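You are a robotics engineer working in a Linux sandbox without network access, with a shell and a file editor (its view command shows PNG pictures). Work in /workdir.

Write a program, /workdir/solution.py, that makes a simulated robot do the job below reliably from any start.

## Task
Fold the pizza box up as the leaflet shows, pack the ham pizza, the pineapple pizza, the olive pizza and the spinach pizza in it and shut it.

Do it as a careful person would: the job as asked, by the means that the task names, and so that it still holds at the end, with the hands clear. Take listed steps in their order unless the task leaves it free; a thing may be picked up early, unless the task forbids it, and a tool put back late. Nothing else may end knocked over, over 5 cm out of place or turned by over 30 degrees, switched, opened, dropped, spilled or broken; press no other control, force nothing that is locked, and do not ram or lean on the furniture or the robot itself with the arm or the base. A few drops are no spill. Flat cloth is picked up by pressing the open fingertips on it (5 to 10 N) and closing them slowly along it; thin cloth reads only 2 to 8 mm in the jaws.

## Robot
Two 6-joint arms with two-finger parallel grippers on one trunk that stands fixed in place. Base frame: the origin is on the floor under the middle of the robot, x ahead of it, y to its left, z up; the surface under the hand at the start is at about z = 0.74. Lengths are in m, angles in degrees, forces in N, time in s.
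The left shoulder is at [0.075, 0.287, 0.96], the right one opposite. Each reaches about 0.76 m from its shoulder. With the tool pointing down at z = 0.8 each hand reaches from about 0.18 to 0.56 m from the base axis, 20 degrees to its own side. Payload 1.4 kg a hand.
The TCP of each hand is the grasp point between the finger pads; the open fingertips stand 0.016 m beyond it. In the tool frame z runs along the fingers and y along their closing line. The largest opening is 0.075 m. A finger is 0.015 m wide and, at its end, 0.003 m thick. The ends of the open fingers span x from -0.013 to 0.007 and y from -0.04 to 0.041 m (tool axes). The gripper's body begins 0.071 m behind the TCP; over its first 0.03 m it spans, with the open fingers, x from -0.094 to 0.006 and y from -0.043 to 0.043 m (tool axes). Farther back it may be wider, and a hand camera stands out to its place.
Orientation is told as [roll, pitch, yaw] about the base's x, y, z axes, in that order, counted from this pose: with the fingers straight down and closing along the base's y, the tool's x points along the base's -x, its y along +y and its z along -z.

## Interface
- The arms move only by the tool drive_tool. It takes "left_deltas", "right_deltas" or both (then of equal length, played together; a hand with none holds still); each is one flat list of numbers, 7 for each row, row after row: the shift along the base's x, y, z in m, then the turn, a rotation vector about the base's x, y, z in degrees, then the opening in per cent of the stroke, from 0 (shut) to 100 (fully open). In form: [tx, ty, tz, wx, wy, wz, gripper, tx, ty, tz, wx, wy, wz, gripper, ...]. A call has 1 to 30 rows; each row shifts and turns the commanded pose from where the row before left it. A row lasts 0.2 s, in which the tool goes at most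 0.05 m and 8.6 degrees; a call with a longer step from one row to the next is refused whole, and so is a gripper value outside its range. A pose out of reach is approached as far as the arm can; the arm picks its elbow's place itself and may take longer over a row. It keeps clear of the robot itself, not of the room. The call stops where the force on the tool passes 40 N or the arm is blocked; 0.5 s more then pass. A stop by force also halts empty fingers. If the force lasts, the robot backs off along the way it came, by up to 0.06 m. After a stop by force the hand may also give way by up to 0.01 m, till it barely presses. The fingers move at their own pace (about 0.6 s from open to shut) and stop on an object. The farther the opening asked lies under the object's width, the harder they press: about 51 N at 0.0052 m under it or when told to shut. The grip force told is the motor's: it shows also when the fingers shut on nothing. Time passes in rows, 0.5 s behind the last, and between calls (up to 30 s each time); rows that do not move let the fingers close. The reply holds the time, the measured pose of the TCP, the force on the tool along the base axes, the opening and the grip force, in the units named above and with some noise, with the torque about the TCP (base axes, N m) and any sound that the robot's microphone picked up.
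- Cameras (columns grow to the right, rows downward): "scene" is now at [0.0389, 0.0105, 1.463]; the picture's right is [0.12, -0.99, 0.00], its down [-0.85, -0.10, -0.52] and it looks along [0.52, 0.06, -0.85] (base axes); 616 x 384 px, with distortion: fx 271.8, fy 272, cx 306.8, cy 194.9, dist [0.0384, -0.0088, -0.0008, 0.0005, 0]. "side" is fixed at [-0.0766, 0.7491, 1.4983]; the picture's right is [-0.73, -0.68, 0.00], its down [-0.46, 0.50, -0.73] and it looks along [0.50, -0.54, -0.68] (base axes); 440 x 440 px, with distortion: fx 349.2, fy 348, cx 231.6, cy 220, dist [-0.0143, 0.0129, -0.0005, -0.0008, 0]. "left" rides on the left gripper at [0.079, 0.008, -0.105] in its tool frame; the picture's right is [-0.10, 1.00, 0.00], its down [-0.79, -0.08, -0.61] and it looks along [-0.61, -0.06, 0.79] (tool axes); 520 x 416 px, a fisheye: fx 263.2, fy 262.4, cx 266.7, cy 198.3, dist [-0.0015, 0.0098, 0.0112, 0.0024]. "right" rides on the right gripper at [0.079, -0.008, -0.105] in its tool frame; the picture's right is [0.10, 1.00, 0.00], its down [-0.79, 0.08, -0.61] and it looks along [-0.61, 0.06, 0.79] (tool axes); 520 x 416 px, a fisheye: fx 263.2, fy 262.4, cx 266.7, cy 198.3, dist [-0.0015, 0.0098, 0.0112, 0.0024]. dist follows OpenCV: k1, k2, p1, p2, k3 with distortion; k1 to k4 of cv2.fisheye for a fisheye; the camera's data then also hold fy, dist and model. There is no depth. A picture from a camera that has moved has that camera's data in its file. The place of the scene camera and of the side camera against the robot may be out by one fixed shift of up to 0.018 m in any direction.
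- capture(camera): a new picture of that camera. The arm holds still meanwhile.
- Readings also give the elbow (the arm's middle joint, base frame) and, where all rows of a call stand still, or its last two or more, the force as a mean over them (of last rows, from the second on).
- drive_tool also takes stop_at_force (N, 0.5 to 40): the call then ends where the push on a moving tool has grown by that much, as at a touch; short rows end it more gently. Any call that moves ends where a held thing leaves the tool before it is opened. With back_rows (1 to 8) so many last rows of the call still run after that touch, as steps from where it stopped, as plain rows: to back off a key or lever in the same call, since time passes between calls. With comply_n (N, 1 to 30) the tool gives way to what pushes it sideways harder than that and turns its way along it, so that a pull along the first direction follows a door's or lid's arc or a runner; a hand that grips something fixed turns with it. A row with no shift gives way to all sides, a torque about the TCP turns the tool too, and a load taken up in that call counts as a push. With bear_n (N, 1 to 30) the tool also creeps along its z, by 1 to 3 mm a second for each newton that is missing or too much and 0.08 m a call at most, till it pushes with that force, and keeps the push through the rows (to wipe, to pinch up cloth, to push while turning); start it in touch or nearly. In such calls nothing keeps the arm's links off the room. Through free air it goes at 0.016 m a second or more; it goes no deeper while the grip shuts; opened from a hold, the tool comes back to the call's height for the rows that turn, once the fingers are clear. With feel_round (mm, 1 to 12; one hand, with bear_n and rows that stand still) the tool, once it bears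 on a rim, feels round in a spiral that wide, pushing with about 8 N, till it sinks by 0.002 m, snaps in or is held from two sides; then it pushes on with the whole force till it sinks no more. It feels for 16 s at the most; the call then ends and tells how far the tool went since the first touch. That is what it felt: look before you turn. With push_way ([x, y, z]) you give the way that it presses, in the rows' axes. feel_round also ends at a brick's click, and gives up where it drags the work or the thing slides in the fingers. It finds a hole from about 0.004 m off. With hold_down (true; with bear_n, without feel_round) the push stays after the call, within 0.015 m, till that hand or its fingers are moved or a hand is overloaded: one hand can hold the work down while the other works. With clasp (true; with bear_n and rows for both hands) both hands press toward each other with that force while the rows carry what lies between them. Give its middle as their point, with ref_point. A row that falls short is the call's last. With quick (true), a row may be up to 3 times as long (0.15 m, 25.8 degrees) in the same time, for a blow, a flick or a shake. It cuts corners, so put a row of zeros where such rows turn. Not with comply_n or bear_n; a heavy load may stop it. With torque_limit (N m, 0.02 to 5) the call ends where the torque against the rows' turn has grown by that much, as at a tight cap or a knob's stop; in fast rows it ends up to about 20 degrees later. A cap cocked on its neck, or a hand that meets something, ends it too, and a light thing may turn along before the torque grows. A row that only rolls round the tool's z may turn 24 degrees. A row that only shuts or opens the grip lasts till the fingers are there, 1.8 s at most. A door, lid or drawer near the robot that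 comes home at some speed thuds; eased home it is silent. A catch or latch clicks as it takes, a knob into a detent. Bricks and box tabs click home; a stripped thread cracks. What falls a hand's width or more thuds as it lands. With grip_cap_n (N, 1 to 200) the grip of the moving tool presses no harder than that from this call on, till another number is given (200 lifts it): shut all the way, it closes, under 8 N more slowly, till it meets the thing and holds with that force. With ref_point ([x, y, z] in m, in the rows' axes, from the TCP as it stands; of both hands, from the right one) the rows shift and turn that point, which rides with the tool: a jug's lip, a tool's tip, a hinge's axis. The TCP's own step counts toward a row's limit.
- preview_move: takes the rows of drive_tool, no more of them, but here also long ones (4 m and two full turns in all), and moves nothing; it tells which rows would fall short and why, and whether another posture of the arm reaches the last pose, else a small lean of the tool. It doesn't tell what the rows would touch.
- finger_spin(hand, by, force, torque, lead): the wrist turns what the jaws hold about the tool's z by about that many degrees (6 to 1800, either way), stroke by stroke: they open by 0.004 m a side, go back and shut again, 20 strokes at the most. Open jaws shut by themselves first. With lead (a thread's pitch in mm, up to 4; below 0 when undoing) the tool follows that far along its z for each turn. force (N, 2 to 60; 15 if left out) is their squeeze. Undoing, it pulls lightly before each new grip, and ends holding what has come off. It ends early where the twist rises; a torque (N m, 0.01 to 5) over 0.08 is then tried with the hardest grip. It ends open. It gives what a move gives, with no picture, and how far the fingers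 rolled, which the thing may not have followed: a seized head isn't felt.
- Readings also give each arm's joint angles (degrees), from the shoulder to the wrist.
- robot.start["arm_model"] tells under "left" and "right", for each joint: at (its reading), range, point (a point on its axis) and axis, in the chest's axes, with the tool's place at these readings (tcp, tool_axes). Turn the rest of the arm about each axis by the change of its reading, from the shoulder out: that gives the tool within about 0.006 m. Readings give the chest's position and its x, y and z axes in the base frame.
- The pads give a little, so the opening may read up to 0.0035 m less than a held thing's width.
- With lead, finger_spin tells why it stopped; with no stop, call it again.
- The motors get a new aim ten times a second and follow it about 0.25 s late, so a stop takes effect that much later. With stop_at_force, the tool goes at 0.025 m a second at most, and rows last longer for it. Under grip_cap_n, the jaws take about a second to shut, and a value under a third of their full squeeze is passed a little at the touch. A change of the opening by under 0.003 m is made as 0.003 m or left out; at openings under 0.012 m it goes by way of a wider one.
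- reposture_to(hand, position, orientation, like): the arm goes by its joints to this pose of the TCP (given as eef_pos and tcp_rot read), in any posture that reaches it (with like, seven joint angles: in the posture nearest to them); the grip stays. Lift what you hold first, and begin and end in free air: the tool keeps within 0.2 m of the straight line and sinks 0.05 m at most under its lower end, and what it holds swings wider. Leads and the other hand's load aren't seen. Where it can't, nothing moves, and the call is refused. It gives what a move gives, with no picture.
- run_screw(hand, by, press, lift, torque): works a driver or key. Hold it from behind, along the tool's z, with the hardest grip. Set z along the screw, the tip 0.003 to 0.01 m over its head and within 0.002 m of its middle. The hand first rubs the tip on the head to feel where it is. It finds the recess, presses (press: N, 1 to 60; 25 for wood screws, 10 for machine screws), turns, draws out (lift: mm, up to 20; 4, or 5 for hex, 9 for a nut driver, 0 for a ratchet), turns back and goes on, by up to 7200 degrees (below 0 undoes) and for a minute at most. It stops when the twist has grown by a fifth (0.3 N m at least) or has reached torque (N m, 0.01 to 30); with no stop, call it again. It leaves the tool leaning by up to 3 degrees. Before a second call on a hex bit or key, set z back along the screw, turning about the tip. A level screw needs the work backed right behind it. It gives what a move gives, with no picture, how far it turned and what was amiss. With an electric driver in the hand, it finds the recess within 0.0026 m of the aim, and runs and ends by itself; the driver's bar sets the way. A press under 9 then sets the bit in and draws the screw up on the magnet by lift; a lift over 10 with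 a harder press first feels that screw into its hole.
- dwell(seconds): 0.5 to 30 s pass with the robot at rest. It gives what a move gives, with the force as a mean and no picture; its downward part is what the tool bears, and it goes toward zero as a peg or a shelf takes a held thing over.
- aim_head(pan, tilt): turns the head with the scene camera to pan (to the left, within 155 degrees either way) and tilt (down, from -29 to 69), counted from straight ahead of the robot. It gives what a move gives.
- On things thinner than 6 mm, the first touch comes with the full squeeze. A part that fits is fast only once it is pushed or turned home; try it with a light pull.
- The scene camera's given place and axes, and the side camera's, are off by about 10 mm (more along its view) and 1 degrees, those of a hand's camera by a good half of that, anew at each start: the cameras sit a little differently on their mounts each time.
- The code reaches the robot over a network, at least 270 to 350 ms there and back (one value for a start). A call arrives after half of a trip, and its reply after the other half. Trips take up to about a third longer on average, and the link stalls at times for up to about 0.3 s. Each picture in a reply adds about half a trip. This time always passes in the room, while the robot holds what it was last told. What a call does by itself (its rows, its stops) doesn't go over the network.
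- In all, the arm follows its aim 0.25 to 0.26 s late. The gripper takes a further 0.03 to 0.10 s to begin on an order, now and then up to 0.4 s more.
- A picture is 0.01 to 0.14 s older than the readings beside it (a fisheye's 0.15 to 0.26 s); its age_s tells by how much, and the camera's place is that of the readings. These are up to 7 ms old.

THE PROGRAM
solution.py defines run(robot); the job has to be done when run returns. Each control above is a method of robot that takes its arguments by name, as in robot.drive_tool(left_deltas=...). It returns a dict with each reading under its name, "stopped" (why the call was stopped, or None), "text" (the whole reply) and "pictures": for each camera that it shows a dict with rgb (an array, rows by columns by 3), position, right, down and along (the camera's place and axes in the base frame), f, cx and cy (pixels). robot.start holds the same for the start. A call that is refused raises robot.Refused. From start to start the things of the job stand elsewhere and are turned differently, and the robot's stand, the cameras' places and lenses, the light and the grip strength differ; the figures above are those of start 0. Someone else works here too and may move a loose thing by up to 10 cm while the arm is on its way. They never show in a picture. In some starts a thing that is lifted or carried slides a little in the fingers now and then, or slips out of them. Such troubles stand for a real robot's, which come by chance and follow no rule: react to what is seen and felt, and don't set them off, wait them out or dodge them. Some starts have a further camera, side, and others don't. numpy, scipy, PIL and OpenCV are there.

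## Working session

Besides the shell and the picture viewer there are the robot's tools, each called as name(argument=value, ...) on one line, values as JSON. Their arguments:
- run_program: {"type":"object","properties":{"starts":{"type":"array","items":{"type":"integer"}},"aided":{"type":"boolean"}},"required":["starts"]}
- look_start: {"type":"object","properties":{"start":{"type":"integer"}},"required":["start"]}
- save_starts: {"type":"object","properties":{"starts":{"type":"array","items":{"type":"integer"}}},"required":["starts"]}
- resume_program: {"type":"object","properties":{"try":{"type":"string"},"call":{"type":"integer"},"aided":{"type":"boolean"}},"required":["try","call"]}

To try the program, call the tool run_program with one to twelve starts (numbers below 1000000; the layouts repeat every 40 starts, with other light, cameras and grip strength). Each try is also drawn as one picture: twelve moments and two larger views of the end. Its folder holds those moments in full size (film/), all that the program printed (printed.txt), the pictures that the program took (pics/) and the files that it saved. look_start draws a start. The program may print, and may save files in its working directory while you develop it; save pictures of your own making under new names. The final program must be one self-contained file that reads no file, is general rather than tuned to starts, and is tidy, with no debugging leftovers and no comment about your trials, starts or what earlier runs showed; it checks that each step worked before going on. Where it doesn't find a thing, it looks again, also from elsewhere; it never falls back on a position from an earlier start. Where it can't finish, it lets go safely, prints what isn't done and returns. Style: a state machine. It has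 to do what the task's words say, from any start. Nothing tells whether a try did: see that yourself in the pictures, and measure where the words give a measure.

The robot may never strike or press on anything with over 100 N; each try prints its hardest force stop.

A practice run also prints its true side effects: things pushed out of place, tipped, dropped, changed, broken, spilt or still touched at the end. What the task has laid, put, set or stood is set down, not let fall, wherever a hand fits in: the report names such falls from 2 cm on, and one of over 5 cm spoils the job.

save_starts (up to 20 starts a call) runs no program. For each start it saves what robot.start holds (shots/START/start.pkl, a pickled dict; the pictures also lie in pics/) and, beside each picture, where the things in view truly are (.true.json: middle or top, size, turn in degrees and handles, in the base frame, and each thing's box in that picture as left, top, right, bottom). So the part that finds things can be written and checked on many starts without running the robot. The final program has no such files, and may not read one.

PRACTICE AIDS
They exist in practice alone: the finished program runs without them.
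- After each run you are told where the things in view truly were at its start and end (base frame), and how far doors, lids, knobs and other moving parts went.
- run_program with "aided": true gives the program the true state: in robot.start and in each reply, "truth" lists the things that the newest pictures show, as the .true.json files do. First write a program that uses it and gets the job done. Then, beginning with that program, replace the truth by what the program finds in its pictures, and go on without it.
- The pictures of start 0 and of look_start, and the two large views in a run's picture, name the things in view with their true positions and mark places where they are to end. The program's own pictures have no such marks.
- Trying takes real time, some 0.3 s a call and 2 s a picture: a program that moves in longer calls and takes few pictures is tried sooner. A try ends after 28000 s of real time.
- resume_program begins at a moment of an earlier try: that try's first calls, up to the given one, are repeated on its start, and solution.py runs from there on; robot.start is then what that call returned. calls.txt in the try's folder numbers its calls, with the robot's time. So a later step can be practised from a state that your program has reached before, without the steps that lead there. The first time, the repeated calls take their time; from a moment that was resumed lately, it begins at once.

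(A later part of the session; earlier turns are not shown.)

```bash
cd /workdir; for r in 045 046 050 051 052 053; do echo == $r; sed -n '/^def run/,$p' runs/${r}_start0/solution.py; cut -c1-200 runs/${r}_start0/printed.txt; done
```

```text
== 045
def run(robot):
    b=B(robot,('043_start0',184)); b.frame=b.box(); P=b.P; R=RF; v=12
    front_up(b,v)
    b.frame=b.box()
    N=lambda z,t,gap,F=(3,0),**k:P(-92,v,z,R(t),gap,-1,F=(F[0],0,F[1]),sp=0.06,**k)
    servo(b,'lean','left',[N(30,45,75,(2,0))],limit=8,tries=3)
    b.go('close',left=N(30,45,50).but(push=b.L.want.push),hold=1,cap=25)
    b.pic('left')
    for z,t,g,F in ((30,40,43,(2,-2)),(29,33,37,(1,-3)),(28,24,30,(1,-4)),(26,16,24,(2,-3)),(24,8,17,(2,-2)),(22,0,10,(2,0))):
        servo(b,'press','left',[N(z,t,g,F)],limit=8,tries=2,hold=2)
    b.go('squeeze',left=b.L.want.but(grip=True),hold=4,cap=200)
    b.pic('left')
    b.save()
187 hold R[3 -42 1] e[-2 -2 -2] F[1 2 -18] M[0 0 0] w0/40 | 414 143 741 1 iw=90 lbe=94 lfe=88 ls=87 rbe=93 rfe=84 rs=88 wt=3 
188 pinch L[-144 15 23] e[0 3 -3] F[2 1 -3] M[-1 0 0] w3/17 | 414 143 741 1 iw=88 wt=2 
189 lift L[-113 16 57] e[-3 4 0] F[11 -3 -1] M[0 1 1] w3/17 | 414 143 741 1 fw=44 iw=89 rs=87 wt=4 
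190 back L[-132 15 46] e[-2 3 2] F[-5 0 1] M[-1 0 2] w3/17 | 414 143 741 1 fw=25 iw=86 wt=3 
191 open L[-163 14 8] e[-3 2 0] F[-5 1 3] M[0 -1 1] w75/0 | 414 143 741 1 fw=20 iw=88 
193 raise 1 x[0 0 0] L[-137 10 7] e[1 -2 0] F[6 0 -3] M[0 -1 -1] w75/1 | 414 143 741 1  
195 raise 1 x[ 2  0 -5] L[-132 11 19] e[-2 -1 1] F[0 1 2] M[0 -1 -1] w75/1 | 415 143 741 1 fw=31 
197 raise 1 x[ 4  1 -4] L[-127 12 24] e[-9 0 -3] F[-1 4 1] M[1 -3 0] w75/2 | 415 143 741 1 fw=37 rs=86 
199 raise 1 x[ 5  0 -4] L[-107 16 30] e[-2 5 -2] F[0 1 2] M[0 -3 0] w75/2 | 415 144 741 1 fw=57 rfe=85 
201 raise 1 x[-1  1  6] L[-104 16 25] e[-6 5 -7] F[0 0 4] M[0 -1 1] w75/2 | 415 144 741 1 fw=55 
203 raise 1 x[2 0 5] L[-104 17 23] e[-9 6 -7] F[6 0 -5] M[0 -4 0] w75/2 | 416 144 741 1 fw=54 
206 lean 2 x[ 2 -2  6] L[-96 16 27] e[-2 7 -3] F[10 -3 0] M[-1 -2 -1] w75/3 | 418 145 741 0 fw=70 rfe=87 rs=85 
207 close L[-90 6 38] e[8 -2 8] F[3 -1 -5] M[-2 -3 1] w52/2 | 422 145 741 -1 fw=90 lfe=92 rfe=91 
210 press 1 x[ 4 -3 -1] L[-89 1 41] e[11 -4 11] F[8 -3 5] M[-1 0 0] w43/2 | 423 146 741 -2 lfe=91 
212 press 1 x[ 4 -3 -4] L[-90 -1 38] e[10 -6 9] F[3 -1 3] M[-1 1 0] w38/0 | 424 146 741 -2 lfe=90 rfe=90 
214 press 1 x[-2  1  5] L[-91 -2 32] e[9 -6 4] F[5 -1 -2] M[0 1 -1] w28/1 | 424 146 741 -2 fw=89 iw=119 wt=6 
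STOP stopped in row 3 (left hand): the held thing left the tool; the commanded pose is now the measured one []
215  L[-91 -2 32] e[10 -7 6] F[1 0 -1] M[-1 0 0] w24/2 | 424 146 741 -2 fw=90 iw=128 rs=86 wt=7 
== 046
def run(robot):
    b=B(robot,('045_start0',215)); b.frame=b.box(); P=b.P; R=RF; v=12
    b.strict=False
    b.L.reset(); b.R.reset()
    b.pic('left')
    N=lambda z,t,gap,F=(3,0),**k:P(-92,v,z,R(t),gap,-1,F=(F[0],0,F[1]),sp=0.06,**k)
    for z,t,g,F in ((28,16,22,(2,-2)),(26,10,18,(2,-2)),(24,5,14,(1,-2)),(22,0,12,(1,-1))):
        b.go('p',left=N(z,t,g,F),hold=3,cap=40)
    b.pic('left')
    b.go('squeeze',left=b.L.want.but(grip=True),hold=4,cap=200)
    b.pic('left')
    b.go('open',left=b.L.want.but(grip=False,gap=0.04,push=np.zeros(3)),hold=2)
    b.pic('left')
    b.save()
217 p L[-90 1 32] e[10 -8 4] F[6 1 -4] M[0 0 -1] w21/8 | 431 146 741 -4 fw=90 iw=132 lbe=94 lfe=90 ls=87 rbe=93 rfe=90 rs=86 wt=8 
STOP stopped in row 4 (left hand): the held thing left the tool; the commanded pose is now the measured one []
218 p L[-79 -1 34] e[0 0 0] F[0 -1 -1] M[0 0 0] w25/0 | 441 145 742 -5 fw=88 iw=125 ls=88 rfe=89 rs=87 wt=13 
219 p L[-90 -1 31] e[21 -8 7] F[4 1 -4] M[-1 1 0] w15/15 | 442 145 741 -5 fw=90 iw=131 rfe=90 rs=88 wt=26 
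220 p L[-90 -1 31] e[21 -7 9] F[6 1 -7] M[1 1 0] w13/16 | 442 145 741 -5 iw=129 ls=89 wt=35 
222 squeeze L[-90 -1 31] e[19 -8 9] F[3 0 -6] M[1 -2 2] w10/51 | 441 146 742 -4 fw=91 iw=127 rs=89 wt=47 
224 open L[-95 4 23] e[6 -4 1] F[4 1 -2] M[0 1 0] w41/0 | 433 149 741 -2 fw=84 iw=110 lfe=89 rfe=89 wt=22 
== 050
def run(robot):
    b=B(robot,('047_start0',234)); b.frame=b.box(); P=b.P; R=RF; v=0
    b.strict=False
    hold_on(b,'right',15,-40,lean((0,-1),30),15,'hold')
    N=lambda v,z,s,gap,F=0,Fv=0,**k:P(-85.5,v,z,R(0,s),gap,0,F=(0,Fv,-F),**{'sp':0.05,**k})
    b.L.want.gap=0.009
    b.go('loosen',left=N(0,10,-20,22),hold=2)
    b.frame=b.box()
    b.go('slide',left=[N(48,10,-15,22,Fv=2),N(48,3,-15,22,8)],hold=2)
    hold_off(b,'right')
    b.go('park',right=P(0,-330,200))
    b.frame=b.box()
    b.go('close',left=N(48,3,-15,14,10),hold=2)
    for s in (0,10,15,20,25):
        b.go('pitch%d'%s,left=N(48,3,s,14,10),hold=2)
    b.pic('left'); b.pic()
    b.save()
236 hold R[14 -44 0] e[-1 -4 -3] F[8 5 -19] M[2 6 1] w0/40 | 432 155 741 -1 fw=91 iw=122 lbe=94 lfe=90 ls=90 rbe=92 rfe=90 rs=89 wt=57 
237 loosen L[-80 0 8] e[6 0 -2] F[-6 4 -1] M[0 0 1] w22/1 | 432 155 741 -1 fw=89 iw=120 ls=89 wt=42 
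238 slide L[-82 45 3] e[4 -1 0] F[-2 2 -12] M[0 0 0] w22/0 | 433 157 741 -1 fw=90 iw=124 
240 park R[4 -330 198] e[5 2 -2] F[-9 -2 -2] M[-1 1 1] w0/39 | 433 157 741 -1  
241 close L[-83 45 3] e[2 -3 0] F[6 3 -14] M[-2 4 1] w15/14 | 433 157 741 -1 wt=46 
STOP stopped in row 5 (left hand): the held thing left the tool; the commanded pose is now the measured one []
242 pitch0 L[-85 43 2] e[0 0 0] F[0 0 -3] M[0 1 0] w13/0 | 433 157 741 -1 iw=122 ls=90 wt=53 
243 pitch10 L[-86 42 2] e[0 -6 -1] F[4 -2 -12] M[1 0 2] w13/0 | 434 157 741 -1 wt=52 
244 pitch15 L[-86 42 2] e[0 -6 -1] F[4 -3 -12] M[2 1 1] w13/0 | 434 157 741 -1  
245 pitch20 L[-86 42 4] e[-1 -6 1] F[5 -8 -16] M[19 2 4] w14/2 | 433 157 742 -1 iw=118 wt=57 
246 pitch25 L[-86 44 7] e[3 -15 4] F[5 -8 -20] M[25 1 3] w14/1 | 437 147 742 0 iw=106 wt=69 
== 051
def run(robot):
    b=B(robot,('050_start0',246)); b.frame=b.box(); P=b.P; R=RF; v=0
    b.strict=False
    a=b.L; spot=(-0.09,-0.071)
    p=a.tcp+a.tool@np.array([spot[0],0,spot[1]]); print('palm',1000*b.frame[1].T@(p-b.frame[0]))
    G=lambda F,gap=0.012:Pose(p,a.tool,gap,0,(0,0,-F),0.05,spot=spot)
    g={F:G(F) for F in (20,24,28,32,35)}
    a.want=G(20); a.want.gap=0.014
    for F in g:
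        r=b.go('F%d'%F,left=g[F],hold=3)
    b.pic('left')
    b.go('off',left=[g[20].but(push=np.zeros(3)),g[20].but(push=np.zeros(3),gap=0.05)],hold=2)
    b.go('up',left=a.want.but(place=a.want.place+[0,0,0.08]))
    b.pic('left'); b.show('end')
    b.save()
palm [-84.7036 -68.2134  60.2183]
STOP stopped in row 4 (left hand): the held thing left the tool; the commanded pose is now the measured one []
247 F20 L[-87 47 9] e[0 0 0] F[1 0 -2] M[7 3 2] w11/2 | 437 147 741 0 fw=90 iw=113 lbe=94 lfe=90 ls=90 rbe=92 rfe=90 rs=89 wt=65 
248 F24 L[-87 -67 58] e[-2 1 -3] F[3 -4 -27] M[32 2 2] w11/1 | 437 147 741 0 iw=110 ls=89 wt=69 
249 F28 L[-90 -65 55] e[-5 3 -6] F[1 -1 -30] M[34 1 1] w11/1 | 437 147 741 0  
250 F32 L[-90 -65 55] e[-5 3 -6] F[1 -2 -33] M[37 1 2] w11/0 | 437 147 741 0  
251 F35 L[-90 -65 54] e[-5 3 -6] F[-1 -2 -36] M[40 1 0] w11/1 | 437 147 741 0  
253 off L[-77 -68 64] e[6 0 4] F[-2 0 -7] M[9 -2 0] w50/0 | 435 146 744 0 bw=-2 fw=83 iw=85 lfe=89 rfe=89 wt=47 
254 up L[-89 -68 137] e[4 0 -3] F[0 -1 4] M[0 0 1] w50/0 | 445 147 785 0 fw=50 iw=83 lfe=88 rfe=86 wt=35 
255 end | 444 148 786 0 iw=82 
== 052
def run(robot):
    b=B(robot,('051_start0',251)); b.frame=b.box(); P=b.P; R=RF; v=0
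    b.strict=False
    a=b.L; w=a.want
    w=w.but(place=w.place+[0.002,0,-0.004])
    G=lambda F,gap=0.012,**k:w.but(push=np.array([2,0,-F]),gap=gap,**k)
    for cap in (5,10,20,200):
        b.go('cap%d'%cap,left=G(32,grip=True),hold=6,cap=cap)
    b.go('F15',left=G(15,grip=True),hold=3)
    b.go('F5',left=G(5,grip=True),hold=3)
    for F in (20,28,35):
        b.go('F%d'%F,left=G(F,grip=True),hold=3)
    b.go('cap8',left=G(35,grip=True),hold=6,cap=8)
    b.go('cap3',left=G(35,grip=True),hold=6,cap=3)
    b.pic('left')
    b.save()
252 cap5 L[-87 -64 53] e[-4 4 -3] F[5 -2 -34] M[37 2 2] w10/7 | 437 147 741 0 fw=90 iw=100 lbe=94 lfe=90 ls=89 rbe=92 rfe=90 rs=89 wt=81 ['heard: click, click']
253 cap10 L[-87 -64 53] e[-4 4 -3] F[4 -3 -33] M[38 2 2] w10/7 | 437 147 741 0 iw=99 
254 cap20 L[-87 -64 53] e[-4 4 -3] F[5 -2 -35] M[38 3 3] w9/18 | 437 147 741 0 wt=82 
255 cap200 L[-88 -64 53] e[-5 4 -3] F[5 -3 -34] M[39 3 3] w9/51 | 437 147 741 0  
256 F15 L[-85 -66 59] e[-1 2 2] F[5 0 -20] M[27 2 4] w9/51 | 438 147 742 0  
257 F5 L[-84 -66 60] e[0 2 3] F[2 -1 -12] M[17 1 4] w9/51 | 438 146 742 0  
258 F20 L[-85 -65 58] e[-1 2 2] F[7 -4 -26] M[31 3 4] w9/51 | 438 146 742 0  
259 F28 L[-87 -64 54] e[-3 3 -2] F[4 0 -29] M[33 1 3] w9/51 | 438 146 741 0  
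260 F35 L[-89 -63 53] e[-5 4 -3] F[5 -2 -36] M[39 1 2] w9/51 | 438 146 741 0  
261 cap8 L[-88 -63 53] e[-4 4 -3] F[4 0 -37] M[38 0 1] w9/11 | 438 146 742 0 iw=98 
262 cap3 L[-88 -63 52] e[-4 4 -4] F[5 -2 -36] M[39 0 1] w10/7 | 438 146 742 0 iw=96 wt=85 
== 053
def run(robot):
    b=B(robot,('052_start0',263)); b.frame=b.box(); P=b.P; R=RF; v=0
    b.strict=False
    a=b.L; w=a.want
    a.want.gap=0.01
    b.go('off',left=[w.but(push=np.zeros(3),grip=False,gap=0.01),w.but(push=np.zeros(3),grip=False,gap=0.04)],hold=2,cap=200)
    b.go('up',left=a.want.but(place=a.want.place+[0,0,0.1],speed=0.15))
    b.pic('left'); b.show('free')
    b.frame=b.box()
    b.go('look',left=P(100,60,200,Y(-45)@X(20),75),hold=2); b.pic('left')
    b.go('look',left=P(90,150,120,Z(35)@Y(-70),75),hold=2); b.pic('left')
    b.go('back',left=P(0,0,120),hold=1)
    drag(b,-195)
    b.go('look',left=P(200,0,170,Y(-10),75),hold=2); b.pic('left')
    b.go('away',left=P(50,300,240),hold=2); b.pic(); b.show('end')
    b.save()
264 off L[-70 -66 60] e[7 -2 4] F[1 -1 -4] M[4 -1 -1] w40/0 | 433 142 742 -1 fw=89 iw=91 lbe=93 lfe=90 ls=89 rbe=92 rfe=90 rs=89 wt=88 
265 up L[-75 -64 155] e[5 1 -2] F[1 -1 2] M[1 1 0] w40/0 | 436 142 741 -1  
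266 free | 436 142 741 -1  
267 look L[99 60 198] e[-1 0 -2] F[8 -2 1] M[0 -2 1] w75/0 | 436 142 741 -1  
269 look L[87 150 113] e[-3 0 -7] F[1 0 -3] M[0 -2 1] w75/0 | 436 142 741 -1  
271 back L[3 2 118] e[3 2 -2] F[10 -4 1] M[-1 1 -1] w0/39 | 436 142 741 -1  
273 drag L[-63 8 4] e[2 0 1] F[-8 0 -10] M[0 0 1] w0/39 | 303 137 741 0  
274 up L[-56 6 99] e[6 -3 -1] F[0 0 3] M[0 1 -1] w0/39 | 303 137 741 0  
275 look L[200 -1 171] e[0 -1 1] F[14 -4 4] M[1 0 -1] w75/0 | 303 137 741 0  
277 away L[52 302 237] e[2 2 -3] F[5 3 4] M[0 0 0] w0/39 | 303 137 741 0  
278 end | 303 137 741 0  
```

```bash
cd /workdir; for r in 038 042 043 054 055 059 061; do echo == $r; sed -n '/^def run/,$p' runs/${r}_start0/solution.py; cut -c1-170 runs/${r}_start0/printed.txt; done
```

```text
== 038
def run(robot):
    b=B(robot,('031_start0',71)); b.frame=b.box(); P=b.P
    for side,u,cap,phi in ((1,0,20,48),(-1,-20,28,52)):
        f=Flap(b,'left',(u,94*side),(0,side),48); F=23; d=42; f.slant=0.2
        f.go('',f.pose(d,-3,75,0,z=90))
        f.go('land',[f.pose(d,-3,75,0,z=10),f.pose(d,-3,75,0,sp=0.04),f.pose(d,-3,75,F)],hold=1)
        f.go('a',[f.pose(d,-20,52,F),f.pose(d,-38,38,F)],cap=cap)
        f.go('b',[f.pose(d,-phi,22,F,grip=True)],cap=cap,hold=6)
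        wait(b,5); b.show('held',[f.h]); b.pic('left')
        wait(b,8); b.show('held',[f.h])
        f.go('off',[f.pose(d,-30,50,5),f.pose(d,-5,75,0,z=10),f.pose(d,0,75,0,z=100)],cap=200)
        b.pic(); b.show('free'); b.frame=b.box()
    b.save()
73 land L[-4 51 1] e[-4 -1 -2] F[0 -4 -26] M[8 -1 0] w74/0 | 376 142 741 -1 ls=79 rs=81 
74 a L[-4 48 2] e[-4 -4 -1] F[5 -8 -25] M[4 1 0] w39/0 | 376 142 741 -1 ls=120 
75 b L[-4 61 12] e[-4 9 9] F[0 -5 -24] M[-3 0 0] w4/16 | 376 142 741 -1 lbe=-24 lfe=-24 ls=147 
76 held L[-4 61 12] e[-4 9 9] F[5 -9 -26] M[-6 0 0] w4/22 | 376 142 741 -1 lbe=-27 lfe=-27 ls=148 
78 held L[-4 62 12] e[-4 9 9] F[3 -6 -24] M[-5 -1 0] w4/23 | 376 141 741 -1 lbe=-30 lfe=-30 
79 off L[10 54 99] e[10 1 -1] F[1 1 2] M[-1 1 -1] w75/0 | 376 141 741 -1 lbe=-13 lfe=-12 ls=89 
80 free | 376 141 741 -1  
82 land L[-28 -48 1] e[-8 4 -2] F[-2 5 -25] M[-9 -1 0] w74/0 | 376 141 741 -1  
83 a L[-28 -46 0] e[-8 6 -3] F[0 7 -27] M[-4 1 0] w39/0 | 376 141 741 -1 rs=122 
84 b L[-26 -62 12] e[-6 -9 9] F[-1 7 -24] M[2 1 -1] w3/15 | 377 142 741 -2 rbe=-24 rfe=-24 rs=147 
85 held L[-26 -62 12] e[-6 -9 9] F[1 6 -24] M[5 0 0] w3/28 | 377 142 741 -2 rbe=-29 rfe=-28 rs=148 
87 held L[-26 -62 11] e[-6 -8 8] F[1 6 -24] M[5 0 0] w3/29 | 377 143 741 -2 rbe=-32 rfe=-31 rs=149 
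88 off L[-12 -64 99] e[9 -9 -1] F[0 -1 2] M[1 0 1] w75/0 | 378 144 741 -2 ls=88 rbe=-14 rfe=-13 rs=89 
89 free | 378 144 741 -2  
== 042
def run(robot):
    b=B(robot,('038_start0',89)); b.frame=b.box(); P=b.P
    ears(b,sides=(1,-1),ends=(1,))
    b.go('',right=P(0,-250,150))
    b.frame=b.box()
    drag(b,40)
    ears(b,sides=(-1,1),ends=(-1,))
    b.go('',right=P(0,-250,150))
    b.frame=b.box()
    prebend(b)
    b.frame=b.box()
    inner3(b)
    b.pic('left'); b.show('end')
    b.save()
94 50 L[108 68 6] e[-7 0 -6] F[-9 -2 2] M[1 0 1] w0/38 | 378 144 741 -2 lbe=61 lfe=-12 ls=89 rbe=-14 rfe=-13 rs=89 
95 95 L[97 58 9] e[3 7 -7] F[-12 -3 4] M[1 -1 1] w0/38 | 375 145 741 0 lbe=89 ls=92 
96 off L[134 76 67] e[6 1 -3] F[2 1 2] M[-1 1 -1] w0/38 | 375 145 741 0 lbe=47 ls=89 
98 110 L[71 56 28] e[-15 5 -6] F[-8 -1 2] M[1 -1 1] w40/0 | 375 145 741 0 lbe=123 ls=87 
99 top L[57 77 30] e[-5 5 -4] F[-8 3 1] M[-1 -1 -1] w19/0 | 375 145 741 0 lbe=158 ls=89 
100 held | 375 145 741 0  
101 off L[121 58 78] e[6 0 -4] F[2 0 3] M[-1 1 -1] w40/0 | 375 145 741 0 lbe=95 ls=87 
108 50 R[115 -67 16] e[0 2 4] F[12 9 -1] M[0 1 -1] w0/38 | 375 145 741 0 rbe=53 
109 95 R[100 -58 11] e[8 -5 -5] F[-8 -1 3] M[-2 -1 -1] w0/38 | 373 144 741 -1 rbe=87 rs=92 
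110 off R[132 -76 69] e[7 1 -1] F[1 1 1] M[0 2 0] w0/38 | 373 144 741 -1 rbe=47 rs=89 
112 110 R[78 -52 24] e[-11 -2 -10] F[-8 -7 3] M[1 -1 -1] w43/1 | 373 144 741 -1 rbe=127 rs=92 
113 top R[57 -76 25] e[-7 -5 -9] F[-8 -6 1] M[1 0 0] w21/0 | 373 144 741 -1 rbe=159 rs=81 
114 held | 373 144 741 -1  
115 off R[121 -55 78] e[4 4 -4] F[1 1 3] M[0 1 1] w42/0 | 373 144 741 0 rbe=94 rs=89 
120 drag L[4 4 2] e[-4 3 -1] F[12 -2 -12] M[0 0 -1] w0/40 | 408 143 741 0 lbe=94 rbe=93 
121 up L[11 1 97] e[6 0 -3] F[1 -1 3] M[0 1 0] w0/40 | 408 143 741 0  
126 50 R[-110 -69 13] e[5 0 1] F[3 7 -2] M[-1 0 -1] w0/40 | 408 143 741 0 rfe=56 
127 95 R[-77 -56 21] e[12 0 5] F[6 6 -2] M[-1 1 2] w0/40 | 408 143 741 0 rfe=113 rs=88 
128 off R[-117 -74 74] e[4 6 4] F[0 1 3] M[-1 0 -1] w0/39 | 408 143 741 0 rfe=61 rs=87 
130 110 R[-94 -51 38] e[-7 1 4] F[11 6 -2] M[0 2 2] w43/0 | 408 143 741 0 rfe=88 rs=90 
131 top R[-93 -65 36] e[-24 1 2] F[12 6 -2] M[0 1 2] w30/0 | 410 143 741 0 rfe=90 rs=92 
132 held | 412 143 741 1 rfe=91 
133 off R[-114 -49 86] e[6 7 4] F[-1 1 2] M[-1 0 -1] w44/0 | 412 143 741 1 rfe=61 rs=89 
140 50 L[-113 67 13] e[2 -1 1] F[4 -4 -2] M[0 0 1] w0/40 | 412 143 741 1 lfe=57 ls=85 
141 95 L[-78 57 20] e[10 1 4] F[5 -3 -3] M[0 1 1] w0/39 | 412 143 741 1 lfe=110 ls=84 
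142 off L[-106 81 79] e[16 1 9] F[1 2 3] M[-1 1 -1] w0/39 | 412 143 741 1 lfe=60 ls=83 
144 110 L[-77 56 35] e[14 1 1] F[7 -1 -2] M[1 1 0] w39/0 | 412 143 741 1 lfe=122 ls=90 
145 top L[-61 69 35] e[11 2 1] F[7 0 -2] M[-1 1 -1] w28/0 | 413 143 741 1 lfe=148 ls=88 
146 held | 413 143 741 1  
147 off L[-110 59 83] e[11 -3 1] F[1 -1 2] M[1 1 0] w40/0 | 413 143 741 1 lfe=88 ls=87 
153 land L[-132 28 1] e[-6 3 -2] F[3 2 -26] M[0 8 0] w70/0 | 413 143 742 1  
level 3 0.87
160 shut L[-143 28 1] e[-8 3 -2] F[7 0 -23] M[0 6 0] w63/13 | 410 143 742 1  
161 roll L[-129 28 2] e[-6 3 -1] F[9 -2 -22] M[1 5 0] w58/9 | 410 143 742 1 iw=26 lfe=89 wt=15 
162 off L[-126 25 13] e[-3 0 1] F[-5 2 2] M[0 -1 0] w73/0 | 410 143 742 1 iw=7 lfe=88 wt=0 
163 land L[-129 29 0] e[-10 4 -3] F[6 0 -28] M[1 11 1] w74/0 | 410 143 742 1  
164 shut L[-129 29 1] e[-9 4 -2] F[10 -1 -25] M[0 9 0] w65/14 | 411 143 742 1 iw=8 
165 roll L[-129 28 2] e[-9 4 -1] F[9 -1 -24] M[-2 4 3] w55/6 | 411 143 742 1 iw=50 lfe=97 ls=92 wt=9 
166 off L[-128 27 11] e[-4 0 -1] F[-5 2 2] M[0 -1 1] w73/0 | 415 144 742 2 iw=21 lfe=88 ls=89 wt=0 
168 land L[-121 26 1] e[-5 -1 -2] F[3 2 -26] M[-1 8 0] w73/0 | 418 143 742 2  
169 shut L[-121 25 1] e[-5 -1 -2] F[6 0 -24] M[0 8 0] w68/14 | 418 143 742 2 iw=22 
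170 roll L[-116 25 1] e[0 -1 -2] F[9 0 -26] M[-2 -3 1] w45/8 | 418 143 742 2 iw=97 
171 held L[-116 25 2] e[0 -1 -1] F[8 -1 -25] M[-2 -3 1] w44/9 | 418 143 742 2 iw=100 
STOP stopped in row 2 (left hand): the force on the tool passed its limit at 40 N (the readings are from after the stop); the commanded pose is now the measured one []
172 off L[-120 25 6] e[0 -1 -74] F[0 1 -2] M[-1 2 2] w37/0 | 422 144 742 2 iw=105 wt=6 
== 043
def run(robot):
    b=B(robot,('042_start0',149)); b.frame=b.box(); P=b.P
    ears(b,sides=(-1,),ends=(-1,),first=False)
    b.go('',right=P(0,-250,150))
    b.frame=b.box()
    prebend(b)
    b.frame=b.box()
    inner3(b)
    b.pic('left'); b.show('end')
    b.save()
154 110 R[-70 -49 39] e[16 4 5] F[6 5 -1] M[-1 0 0] w53/0 | 413 143 741 1 lbe=94 lfe=88 ls=87 rbe=93 rfe=114 rs=88 
155 top R[-59 -68 41] e[8 -3 7] F[8 7 -3] M[0 1 0] w29/1 | 413 143 741 1 rfe=142 rs=92 
156 held | 413 143 741 1 rfe=143 
157 off R[-109 -50 87] e[7 7 5] F[-1 2 2] M[-1 1 -1] w49/0 | 413 143 741 1 rfe=85 rs=89 
163 land L[-131 22 1] e[-5 2 -2] F[3 1 -26] M[0 8 0] w70/0 | 413 143 741 1  
level 2 0.47
169 shut L[-142 23 1] e[-5 3 -2] F[8 -1 -23] M[2 8 0] w61/13 | 412 143 741 1 rfe=84 
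170 roll L[-128 22 2] e[-3 2 -1] F[8 -1 -24] M[1 5 1] w57/8 | 412 143 741 1 iw=27 wt=16 
171 off L[-128 21 13] e[-3 1 1] F[-4 2 2] M[0 -1 1] w73/0 | 412 143 742 1 iw=7 wt=2 
172 land L[-129 23 1] e[-7 3 -2] F[2 1 -26] M[0 9 1] w75/0 | 412 143 742 1  
173 shut L[-129 24 1] e[-7 4 -2] F[8 0 -23] M[0 9 0] w62/14 | 412 143 742 1 iw=8 
174 roll L[-127 23 2] e[-5 3 -1] F[9 -2 -24] M[1 2 1] w54/8 | 412 143 742 1 iw=50 wt=11 
175 off L[-124 20 13] e[-2 0 1] F[-5 2 2] M[0 -1 0] w73/0 | 412 143 742 1 iw=22 wt=2 
177 land L[-117 22 1] e[-4 0 -2] F[6 2 -25] M[-1 8 0] w73/0 | 414 143 742 1 iw=21 
178 shut L[-117 22 1] e[-4 0 -2] F[8 2 -22] M[0 8 0] w71/14 | 414 143 742 1 iw=23 
179 roll L[-115 22 2] e[-2 0 -1] F[7 -1 -24] M[0 5 0] w64/10 | 414 143 742 1 iw=48 wt=9 
180 roll L[-116 22 2] e[-3 0 -1] F[8 -2 -23] M[1 2 0] w42/0 | 414 143 742 1 iw=90 wt=10 
181 roll L[-116 22 2] e[-3 0 -1] F[8 -1 -24] M[0 -3 0] w11/20 | 414 143 742 1 iw=148 wt=6 
182 held L[-117 22 3] e[-4 0 0] F[8 -2 -23] M[-1 -5 1] w10/24 | 414 143 742 1 iw=152 wt=0 
183 off L[-109 18 82] e[4 -4 2] F[-2 -1 3] M[1 0 1] w73/0 | 414 143 742 1 iw=90 wt=3 
184 end | 414 143 742 1  
== 054
def run(robot):
    b=B(robot,('053_start0',278)); b.frame=b.box(); P=b.P
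    b.strict=False
    b.go('',left=P(180,30,150))
    u=180; du=-105; R=np.eye(3)
    b.go('',left=[P(u,0,100,R),P(u,0,8,R),P(u,0,3,R,F=(0,0,-14))],hold=1)
    b.go('drag',left=[P(u,0,3,R,F=(-5,0,-14)),P(u+du,0,3,R,F=(-5,0,-14),sp=0.05)],hold=1)
    b.go('up',left=[P(u+du,0,3,R),P(u+du,0,100,R)])
    b.frame=b.box()
    for side in (1,-1):
        f=Flap(b,'left',(221,91*side),(0,side),38); f.slant=0.15
        strokes(b,f); stroke3(b,f)
        b.pic('left'); b.show('free'); b.frame=b.box()
    b.save()
281 drag L[163 2 2] e[7 2 -1] F[-8 0 -12] M[1 0 1] w0/39 | 222 137 741 0 fw=89 iw=91 lbe=93 lfe=90 ls=89 rbe=92 rfe=90 rs=89 wt=88 
282 up L[164 0 95] e[8 0 -5] F[0 -2 3] M[-1 1 0] w0/39 | 222 137 742 0  
285 land L[217 73 0] e[-4 0 -3] F[-1 -2 -26] M[6 -1 -1] w63/0 | 222 137 742 0  
level 3 0.30
292 shut L[218 83 0] e[-3 1 -2] F[2 -5 -20] M[4 0 0] w54/13 | 222 139 742 0  
293 roll L[217 70 1] e[-4 -1 -2] F[5 -6 -25] M[5 1 0] w51/8 | 222 139 742 0 llw=41 
294 off L[220 74 6] e[-1 3 -6] F[-8 1 3] M[-1 0 0] w75/0 | 222 139 742 0 llw=16 
295 land L[218 72 0] e[-3 5 -3] F[2 -6 -27] M[8 0 0] w71/0 | 222 139 742 0  
296 shut L[219 72 0] e[-2 5 -3] F[2 -5 -25] M[6 1 1] w54/15 | 222 139 742 0  
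297 roll L[218 69 1] e[-3 2 -2] F[5 -7 -26] M[2 1 -1] w44/7 | 222 139 742 0 llw=74 
298 off L[220 70 5] e[-1 3 -7] F[-8 2 3] M[-1 0 0] w75/0 | 222 139 742 0 llw=35 
299 land L[222 60 0] e[1 1 -3] F[1 -4 -26] M[8 0 0] w74/0 | 222 139 742 0  
300 shut L[222 60 0] e[1 1 -3] F[4 -5 -25] M[6 0 1] w59/7 | 222 139 742 0 llw=36 
301 roll L[222 58 1] e[1 -1 -2] F[4 -3 -24] M[3 -1 1] w43/0 | 222 139 742 0 llw=83 
302 roll L[222 59 1] e[1 0 -2] F[4 -5 -22] M[0 -2 0] w13/13 | 222 139 742 0 llw=151 
303 roll L[222 61 1] e[1 1 -2] F[6 -7 -24] M[-2 -1 1] w10/23 | 222 138 742 0 llw=154 
304 held L[222 61 1] e[1 1 -2] F[5 -7 -23] M[-3 -2 1] w9/22 | 222 138 742 0  
305 off L[227 61 76] e[6 1 -4] F[1 1 2] M[-1 1 -1] w73/0 | 222 138 742 0 llw=92 
306 free | 222 138 742 0  
309 land L[214 -71 -1] e[-7 2 -4] F[0 3 -25] M[-7 -1 1] w63/0 | 222 138 742 0  
level 2 0.69
315 shut L[216 -84 1] e[-5 -1 -2] F[0 6 -21] M[-6 -1 0] w55/13 | 222 137 742 0  
316 roll L[214 -71 0] e[-7 1 -3] F[0 6 -22] M[-5 1 -1] w51/9 | 222 137 742 0 rlw=42 
317 off L[222 -77 14] e[3 -6 2] F[9 -6 -2] M[1 0 1] w75/0 | 224 136 742 0 rlw=16 
318 land L[217 -67 0] e[-4 0 -3] F[-1 6 -24] M[-9 0 0] w70/0 | 224 136 742 0  
319 shut L[218 -68 1] e[-3 -1 -2] F[-2 7 -21] M[-6 0 -1] w58/14 | 224 136 742 0 rlw=17 
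320 roll L[217 -66 0] e[-4 1 -3] F[1 5 -22] M[-1 1 -2] w45/7 | 224 136 742 0 rlw=78 
321 off L[225 -74 14] e[4 -6 2] F[11 -7 -1] M[1 0 1] w73/0 | 224 137 742 0 rlw=37 
322 land L[216 -58 0] e[-5 1 -3] F[0 4 -25] M[-9 0 0] w73/0 | 224 137 742 0  
323 shut L[216 -59 1] e[-5 0 -2] F[-1 4 -22] M[-5 1 0] w51/4 | 224 137 742 0 rlw=53 
324 roll L[216 -57 1] e[-5 2 -2] F[-2 4 -21] M[-4 1 0] w28/8 | 224 137 742 0 rlw=106 
325 roll L[216 -58 1] e[-5 1 -2] F[1 3 -20] M[0 0 -1] w13/12 | 224 137 742 0 rlw=153 
326 roll L[214 -57 -1] e[-7 2 -4] F[2 1 -26] M[0 2 -1] w10/17 | 224 137 742 0 rlw=157 
327 held L[214 -57 0] e[-7 2 -3] F[1 3 -25] M[1 1 -1] w10/16 | 224 137 742 0  
328 off L[222 -60 80] e[3 -2 0] F[11 -9 1] M[1 0 1] w73/0 | 226 136 742 0 rlw=94 
329 free | 226 136 742 0  
== 055
def run(robot):
    b=B(robot,('054_start0',329)); b.frame=b.box(); P=b.P
    b.strict=False
    f=Flap(b,'left',(305,0),(1,0),38,yaw=-90,pitch=-15); f.slant=0.15
    b.go('',left=P(240,0,110,Z(-90),63))
    strokes(b,f); stroke3(b,f)
    b.pic('left'); b.show('free'); b.frame=b.box()
    b.go('away',left=P(150,300,240),hold=2); b.pic(); b.show('end')
    b.save()
333 land L[277 5 -1] e[-10 5 -4] F[2 -1 -26] M[-1 -7 0] w64/0 | 226 136 742 0 fw=89 iw=91 lbe=93 lfe=90 llw=92 ls=89 rbe=92 rfe=90 rlw=94 rs=89 wt=88 
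level 2 1.05
339 shut L[291 4 -1] e[-7 4 -3] F[-8 3 -22] M[-2 -6 0] w61/9 | 226 136 742 0  
STOP stopped in row 5 (left hand): the arm was blocked (hand on something outside); the commanded pose is now the measured one []
340 roll L[312 3 16] e[0 0 0] F[0 1 1] M[0 -1 0] w48/0 | 223 136 741 0 flap=33 
341 off L[288 1 10] e[0 0 -2] F[13 -2 -2] M[-1 0 -1] w73/0 | 225 135 741 0 flap=19 
342 land L[272 2 0] e[-9 2 -3] F[-9 0 -22] M[0 -8 1] w72/0 | 225 135 742 0  
343 shut L[271 2 0] e[-10 2 -3] F[-6 -1 -23] M[1 -6 1] w67/14 | 225 135 742 0 flap=20 
STOP stopped in row 6 (left hand): the arm was blocked; the commanded pose is now the measured one []
344 roll L[307 2 17] e[0 0 0] F[-1 0 -3] M[0 0 0] w41/1 | 210 135 742 0 flap=74 
345 off L[298 3 5] e[-2 1 -7] F[14 -4 -1] M[0 1 -1] w73/0 | 206 133 741 0 flap=33 
346 land L[277 5 -2] e[-2 5 -5] F[-6 0 -29] M[0 -10 1] w75/0 | 200 133 742 0  
347 shut L[279 5 -1] e[0 5 -4] F[-5 0 -25] M[0 -6 0] w54/6 | 200 133 742 0 flap=37 
348 roll L[275 5 -2] e[-4 5 -5] F[-4 0 -24] M[0 -4 1] w35/0 | 200 133 742 0 flap=86 
STOP stopped in row 5 (left hand): the arm was blocked; the commanded pose is now the measured one []
349 roll L[294 3 11] e[0 0 0] F[-3 0 -2] M[1 -2 0] w8/0 | 199 133 741 0 flap=125 
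STOP stopped in row 7 (left hand): the arm was blocked; the commanded pose is now the measured one []
350 roll L[294 3 7] e[0 0 0] F[1 -2 -6] M[0 0 1] w3/21 | 194 134 742 0 flap=132 
351 held L[298 3 10] e[3 0 3] F[2 -1 -3] M[1 0 1] w3/21 | 194 134 742 0  
352 off L[287 0 72] e[2 0 -8] F[11 -3 0] M[0 1 -1] w74/0 | 194 133 742 0 flap=74 
353 free | 194 133 742 0  
354 away L[143 304 228] e[-7 4 -12] F[7 3 4] M[0 1 1] w0/35 | 194 133 742 0  
355 end | 194 133 742 0  
== 059
def run(robot):
    b=B(robot,('057_start0',358)); b.frame=b.box(); P=b.P
    back_up(b)
    b.go('away',left=P(50,300,240),right=P(0,-250,200),hold=2); b.pic(); b.show('end')
    b.save()
361 hold R[-43 -47 5] e[-2 -2 2] F[1 0 -19] M[1 0 1] w0/39 | 325 125 741 -3 fw=89 iw=91 lbe=93 lfe=90 llw=92 ls=89 flap=72 rbe=92 rfe=90 rlw=94 rs=89 wt=88 
362 pinch L[239 91 4] e[-10 0 -13] F[-4 0 -3] M[0 0 0] w3/8 | 325 125 741 -3 llw=87 
363 45 L[183 88 111] e[-10 2 -15] F[-7 1 1] M[0 0 2] w3/8 | 324 127 741 -2 bw=43 lid=8 
364 100 L[72 86 144] e[-8 19 -14] F[-5 -4 -1] M[0 0 0] w3/8 | 310 138 742 6 bw=91 llw=84 lid=5 flap=69 
365 held L[71 87 144] e[-8 19 -14] F[-4 -4 -1] M[1 0 1] w3/8 | 310 138 742 6  
366 back L[164 88 125] e[-12 10 -17] F[7 -2 1] M[0 1 -1] w3/8 | 321 129 741 0 bw=54 llw=88 lid=4 
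367 open L[125 81 174] e[-1 0 -3] F[-5 0 -1] M[1 1 1] w30/0 | 321 129 741 0 bw=39 lid=0 
369 away L[60 295 228] e[-8 2 -12] F[8 3 5] M[0 0 -1] w0/39 R[-8 -254 199] e[2 0 -1] F[7 3 3] M[0 1 -1] w0/39 | 321 129 741 0  
370 end | 321 129 741 0  
== 061
def run(robot):
    b=B(robot,('059_start0',370)); b.frame=b.box(); P=b.P
    b.strict=False
    for name,u,v in (('ham pizza',33,34),('olive pizza',-31,34),('pineapple pizza',33,-32),('spinach pizza',-31,-32)):
        pack(b,name,u,v)
    b.go('away',right=P(0,-250,200),hold=2,cap=200); b.pic(); b.show('end')
    b.save()
372 down R[89 -196 16] e[0 0 0] F[0 1 -3] M[1 -1 1] w75/0 | 321 129 741 0 bw=39 fw=89 iw=92 lbe=93 lfe=90 llw=88 ls=89 flap=69 rbe=92 rfe=90 rlw=94 rs=89 wt=88 
373 grip R[88 -195 15] e[-1 1 -1] F[0 1 -4] M[0 -1 0] w44/3 | 321 129 741 0  
374 lift R[91 -194 110] e[2 2 0] F[1 1 3] M[-1 1 1] w44/4 | 321 129 741 0  
375 over R[30 33 41] e[-3 -1 -2] F[-1 -2 -2] M[0 -2 -1] w44/3 | 321 129 741 0  
376 set R[29 33 12] e[-4 -1 6] F[-1 -2 -5] M[0 -2 -1] w44/4 | 321 129 741 0  
[29. 33. 12.] 0
377 open R[31 30 13] e[-2 -2 7] F[1 0 -1] M[0 0 0] w61/0 | 321 131 741 0  
378 up R[22 25 101] e[3 3 -4] F[0 2 3] M[-1 0 -1] w62/0 | 321 131 741 0  
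[28. 35. 12.] 0
380 down R[174 -230 16] e[1 -2 0] F[-2 -1 -2] M[0 -1 0] w73/0 | 321 131 741 0  
381 grip R[174 -230 16] e[1 -2 0] F[0 0 -5] M[0 -1 1] w43/5 | 321 131 741 0  
382 lift R[175 -229 105] e[2 -1 -5] F[1 1 4] M[0 1 0] w43/4 | 321 131 741 0  
383 over R[-36 32 39] e[-5 -2 -4] F[-1 -1 -2] M[1 -1 -1] w43/5 | 321 131 741 0  
384 set R[-34 36 14] e[-3 2 8] F[1 1 -6] M[1 -1 0] w43/5 | 321 131 741 0  
[-36.  38.  12.] 0
385 open R[-31 34 15] e[-3 2 9] F[1 0 0] M[0 0 0] w61/0 | 317 133 741 -1  
STOP None ["right hand out of reach, approached as far as the arm can: row 1 (row 1: the arm would meet the robot's body; short by 0.019 m and 1.0 degrees)"]
386 up R[-30 35 11] e[0 0 0] F[1 3 2] M[-1 0 -1] w61/0 | 317 133 741 -1  
[-39.  40.  12.] 0
388 down R[40 -245 19] e[-1 -3 3] F[0 0 -4] M[0 -1 1] w75/0 | 317 87 741 5 bw=37 
389 grip R[40 -246 18] e[-1 -3 2] F[1 -1 -4] M[0 -1 0] w40/8 | 317 87 741 5  
390 lift R[45 -245 114] e[4 -2 4] F[1 0 4] M[0 1 0] w40/6 | 317 87 741 5  
391 over R[29 -34 45] e[-4 -2 2] F[-1 -1 -2] M[1 -1 -1] w40/6 | 317 87 741 5  
392 set R[29 -35 14] e[-4 -3 8] F[0 -1 -7] M[1 0 0] w40/7 | 317 87 741 5  
[ 29.3507 -31.6786  12.    ] 1
393 open R[33 -33 11] e[0 -1 5] F[1 0 -2] M[0 -1 -1] w61/0 | 317 87 741 5  
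394 up R[23 -36 108] e[5 5 4] F[1 2 3] M[-1 0 -1] w61/0 | 317 87 741 5  
[ 31.5174 -29.8606  12.    ] 0
396 down R[123 -286 20] e[0 -5 4] F[0 -1 -3] M[1 -1 0] w75/0 | 317 87 741 5  
397 grip R[122 -286 18] e[-1 -4 2] F[-1 1 -3] M[0 -1 0] w42/6 | 317 87 741 5  
398 lift R[127 -286 113] e[4 -4 3] F[2 0 4] M[0 1 1] w42/6 | 317 87 741 5  
399 over R[-36 -36 43] e[-5 -4 0] F[-1 -1 -3] M[1 -1 -1] w42/6 | 317 87 741 5  
STOP None ["right hand out of reach, approached as far as the arm can: row 1 (row 1: the arm would meet the robot's body; short by 0.008 m and 0.0 degrees)"]
400 set R[-33 -34 39] e[0 0 0] F[0 0 -4] M[1 -1 -1] w42/6 | 317 87 741 5  
[-32.762  -30.2598  40.    ] 1
STOP None ["right hand out of reach, approached as far as the arm can: row 1 (row 1: the arm would meet the robot's body; short by 0.028 m and 1.0 degrees)"]
401 open R[-32 -33 40] e[0 0 0] F[-1 0 -3] M[0 -1 -1] w52/0 | 317 87 741 5  
402 up R[-45 -41 96] e[1 0 -8] F[0 2 4] M[-1 0 -1] w61/0 | 317 87 741 5  
[-34.0196 -33.1612  21.    ] 26
403 away R[-13 -210 192] e[1 -3 -8] F[7 4 3] M[0 1 -1] w0/39 | 317 87 741 5  
404 end | 317 87 741 5  
```

```bash
cd /workdir; sed -n '/^def run/,$p' runs/064_start4/solution.py; ls runs/064_start4 runs/064_start4/pics | head -60 | tr '\n' ' '; echo; head -5 runs/064_start4/calls.txt | cut -c1-200; for t in 5 6 7 8; do echo "## t$t"; head -c 1500 tools/t$t.py; done
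```

```text
def run(robot):
    b=B(robot); b.frame=b.box(); b.strict=False
    o=b.frame[0].copy(); b.frame=(np.array([0.0,o[1],0.74]),np.eye(3)); P=b.P
    park={'left':Pose([0.25,0.45,0.98],DOWN,0.075),'right':Pose([0.25,-0.45,0.98],DOWN,0.075)}
    b.go('',**park,hold=2); b.pic(); b.pic('left'); b.pic('right')
    x=max(1000*o[0],350)
    views=[(x+40,40,170,Z(-90)@Y(10)),(x+40,40,90,Z(-90)),(x-60,30,100,Z(-90)@Y(-10)),(x+120,40,110,X(0)@Y(-25)@Z(-90)),(x+20,20,120,Y(15)@Z(-90)),
           (x+20,60,100,Z(-45)),(x-20,0,150,Y(8)),(x,70,70,Y(0)),(x,-70,70,Y(-5)),(x,0,110,X(30)),(x,0,110,X(-30)),(x+90,0,120,Y(-10)),(x,0,120,Z(45)),(x,-20,120,Z(90)@Y(-5))]
    for u,v,z,R in views:
        b.go('',left=P(u,v,z,R,75),hold=4); b.pic('left')
    b.go('',left=park['left'],hold=1)
    b.frame=(np.array([0.0,min(o[1],0.13),0.74]),np.eye(3))
    views=[(x,-80,170,Z(90)@Y(-5)),(x,-60,90,Z(90)@Y(-15)),(x,-40,100,Z(60)@Y(-15)),(x,-70,100,Z(30)@Y(-10)),(x,-50,100,X(25)),(x-40,-60,120,X(25)@Z(130)),(x,-50,100,X(25)@Z(160)),(x+30,-100,140,Z(35)@Y(-24))]
    for u,v,z,R in views:
        b.go('',right=P(u,v,z,R,75),hold=4); b.pic('right')
    c=np.mean([t['centre'] for n,t in b.T.items() if n.endswith(' pizza')],0)
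    b.go('',right=Pose(c+[-0.03,-0.03,0.16],Z(45)@DOWN,0.075),hold=4); b.pic('right')
    b.go('',right=Pose(c+[0,0,0.09],Z(35)@Y(-24)@DOWN,0.075),hold=4); b.pic('right')
    b.go('',right=Pose(c+[0,0,0.09],Z(35)@Y(-24)@DOWN,0.0),hold=4); b.pic('right')
    b.go('',right=park['right'],hold=1); b.pic(); b.show('end')
    b.save()
runs/064_start4: calls.txt film film.png log.pkl pics printed.txt solution.py  runs/064_start4/pics: 000_left.json 000_left.png 000_right.json 000_right.png 000_scene.json 000_scene.png 000_side.json 000_side.png 002_scene.json 002_scene.png 003_left.json 003_left.png 004_right.json 004_right.png 007_left.json 007_left.png 009_left.json 009_left.png 012_left.json 012_left.png 014_left.json 014_left.png 017_left.json 017_left.png 019_left.json 019_left.png 022_left.json 022_left.png 024_left.json 024_left.png 027_left.json 027_left.png 029_left.json 029_left.png 032_left.json 032_left.png 034_left.json 034_left.png 037_left.json 037_left.png 039_left.json 039_left.png 043_right.json 043_right.png 046_right.json 046_right.png 049_right.json 049_right.png 051_right.json 051_right.png 
1 3.8 s drive_tool
2 4.2 s capture
3 4.8 s capture
4 5.3 s capture
5 9.8 s drive_tool
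## t5
from cal import *
b,S,P=calibrated('064_start26')
ims=[]
for k in (24,25,26,27):
    p=P[k]; ims.append(draw(b,p,b.state,1)); print(S[k]['reply']['right_joint angles'],p.joints.round(1),S[k]['reply']['right_tcp_rot'],S[k]['reply']['right_wrist_force'],S[k]['reply']['text'][-300:].replace('\n','|') if k==26 else '')
mont(ims,'tmp/m.png',2,1)
## t6
from vis import *
import time
ch=chains('064_start0')['left']; rng=np.random.default_rng(0)
q=np.c_[rng.uniform(-20,60,5000),rng.uniform(0,60,5000),rng.uniform(30,130,5000),rng.uniform(0,88,5000),rng.uniform(50,130,5000),rng.uniform(-110,110,5000)]
p,R,J=ch.forward(q); ok=(R[:,2,2]<-0.2)&(p[:,0]>150)
t=time.time(); q2,m=ch.inverse(p[ok],R[ok]); print(time.time()-t,ok.sum(),(m>1).mean(),(np.abs(q2-q[ok]).max(1)>1).mean())
t=time.time()
for i in range(200): ch.inverse(p[i],R[i],q[i]+2)
print((time.time()-t)/200)
print(turn_of(rotation((10,-20,30))),turn_of(np.eye(3)))
## t7
from vis import *
import re
out=pickle.load(open('runs/066_start0/probe.pkl','rb'))
SL=[(16,-6,5,3,1),(-2,-20,6,8,1),(-20,-30,6,16,1),(-38,-34,6,22,1),(-55,-36,6,27,1),(-72,-36,6,27,1),(-72,-94,6,43,0),(-101,-94,6,45,0),(-135,-76,-12,30,0),(-175,-76,-12,30,0),(-215,-76,-12,30,0),(-100,68,104,20,0),(-125,60,104,20,0)]
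def pts(g): return np.array([(x,s*(y+k*g/2),z) for z,a,b,y,k in SL for x in (a,b) for s in (-1,1)],float)
P=pts(75)
def room(p,R):
    q=p+P@R.T; d=np.c_[q[:,0]-160,q[:,2]-848]; return (np.linalg.norm(np.maximum(d,0),axis=1)+np.minimum(d.max(1),0)).min()
for h,n,R,p,t in out:
    m=re.search(r'row (\d+): ([^;]*);',t)
    if not m or 'body' not in m[2]: continue
    x=380-8*(int(m[1])-1)+4
    xm=next((xx for xx in range(400,100,-2) if room(vec(xx,p[1],p[2]),R)<0),0)
    print('%s %s %d: %d model %d (%+d)'%(h[0],n,p[2],x,xm,xm-x),end=' | ' if p[2]<850 else '\n')
## t8
from cal import *
ims=[]
for run in CAL:
    b,S,P=calibrated(run); p=P[0]; b.place(p)
    X,Y=np.meshgrid(np.arange(1100,0,-4.),np.arange(700,-500,-4.),indexing='ij')
    im=p.sample(p.rgb,p.project(np.stack([X,Y,0*X+740],-1)))[:,:,::-1].copy()
    for x in (200,800,900): cv2.line(im,(0,(1100-x)//4),(300,(1100-x)//4),(255,0,0))
    ims.append(im)
mont(ims,'tmp/m.png',6,1,[r[4:] for r in CAL])
```

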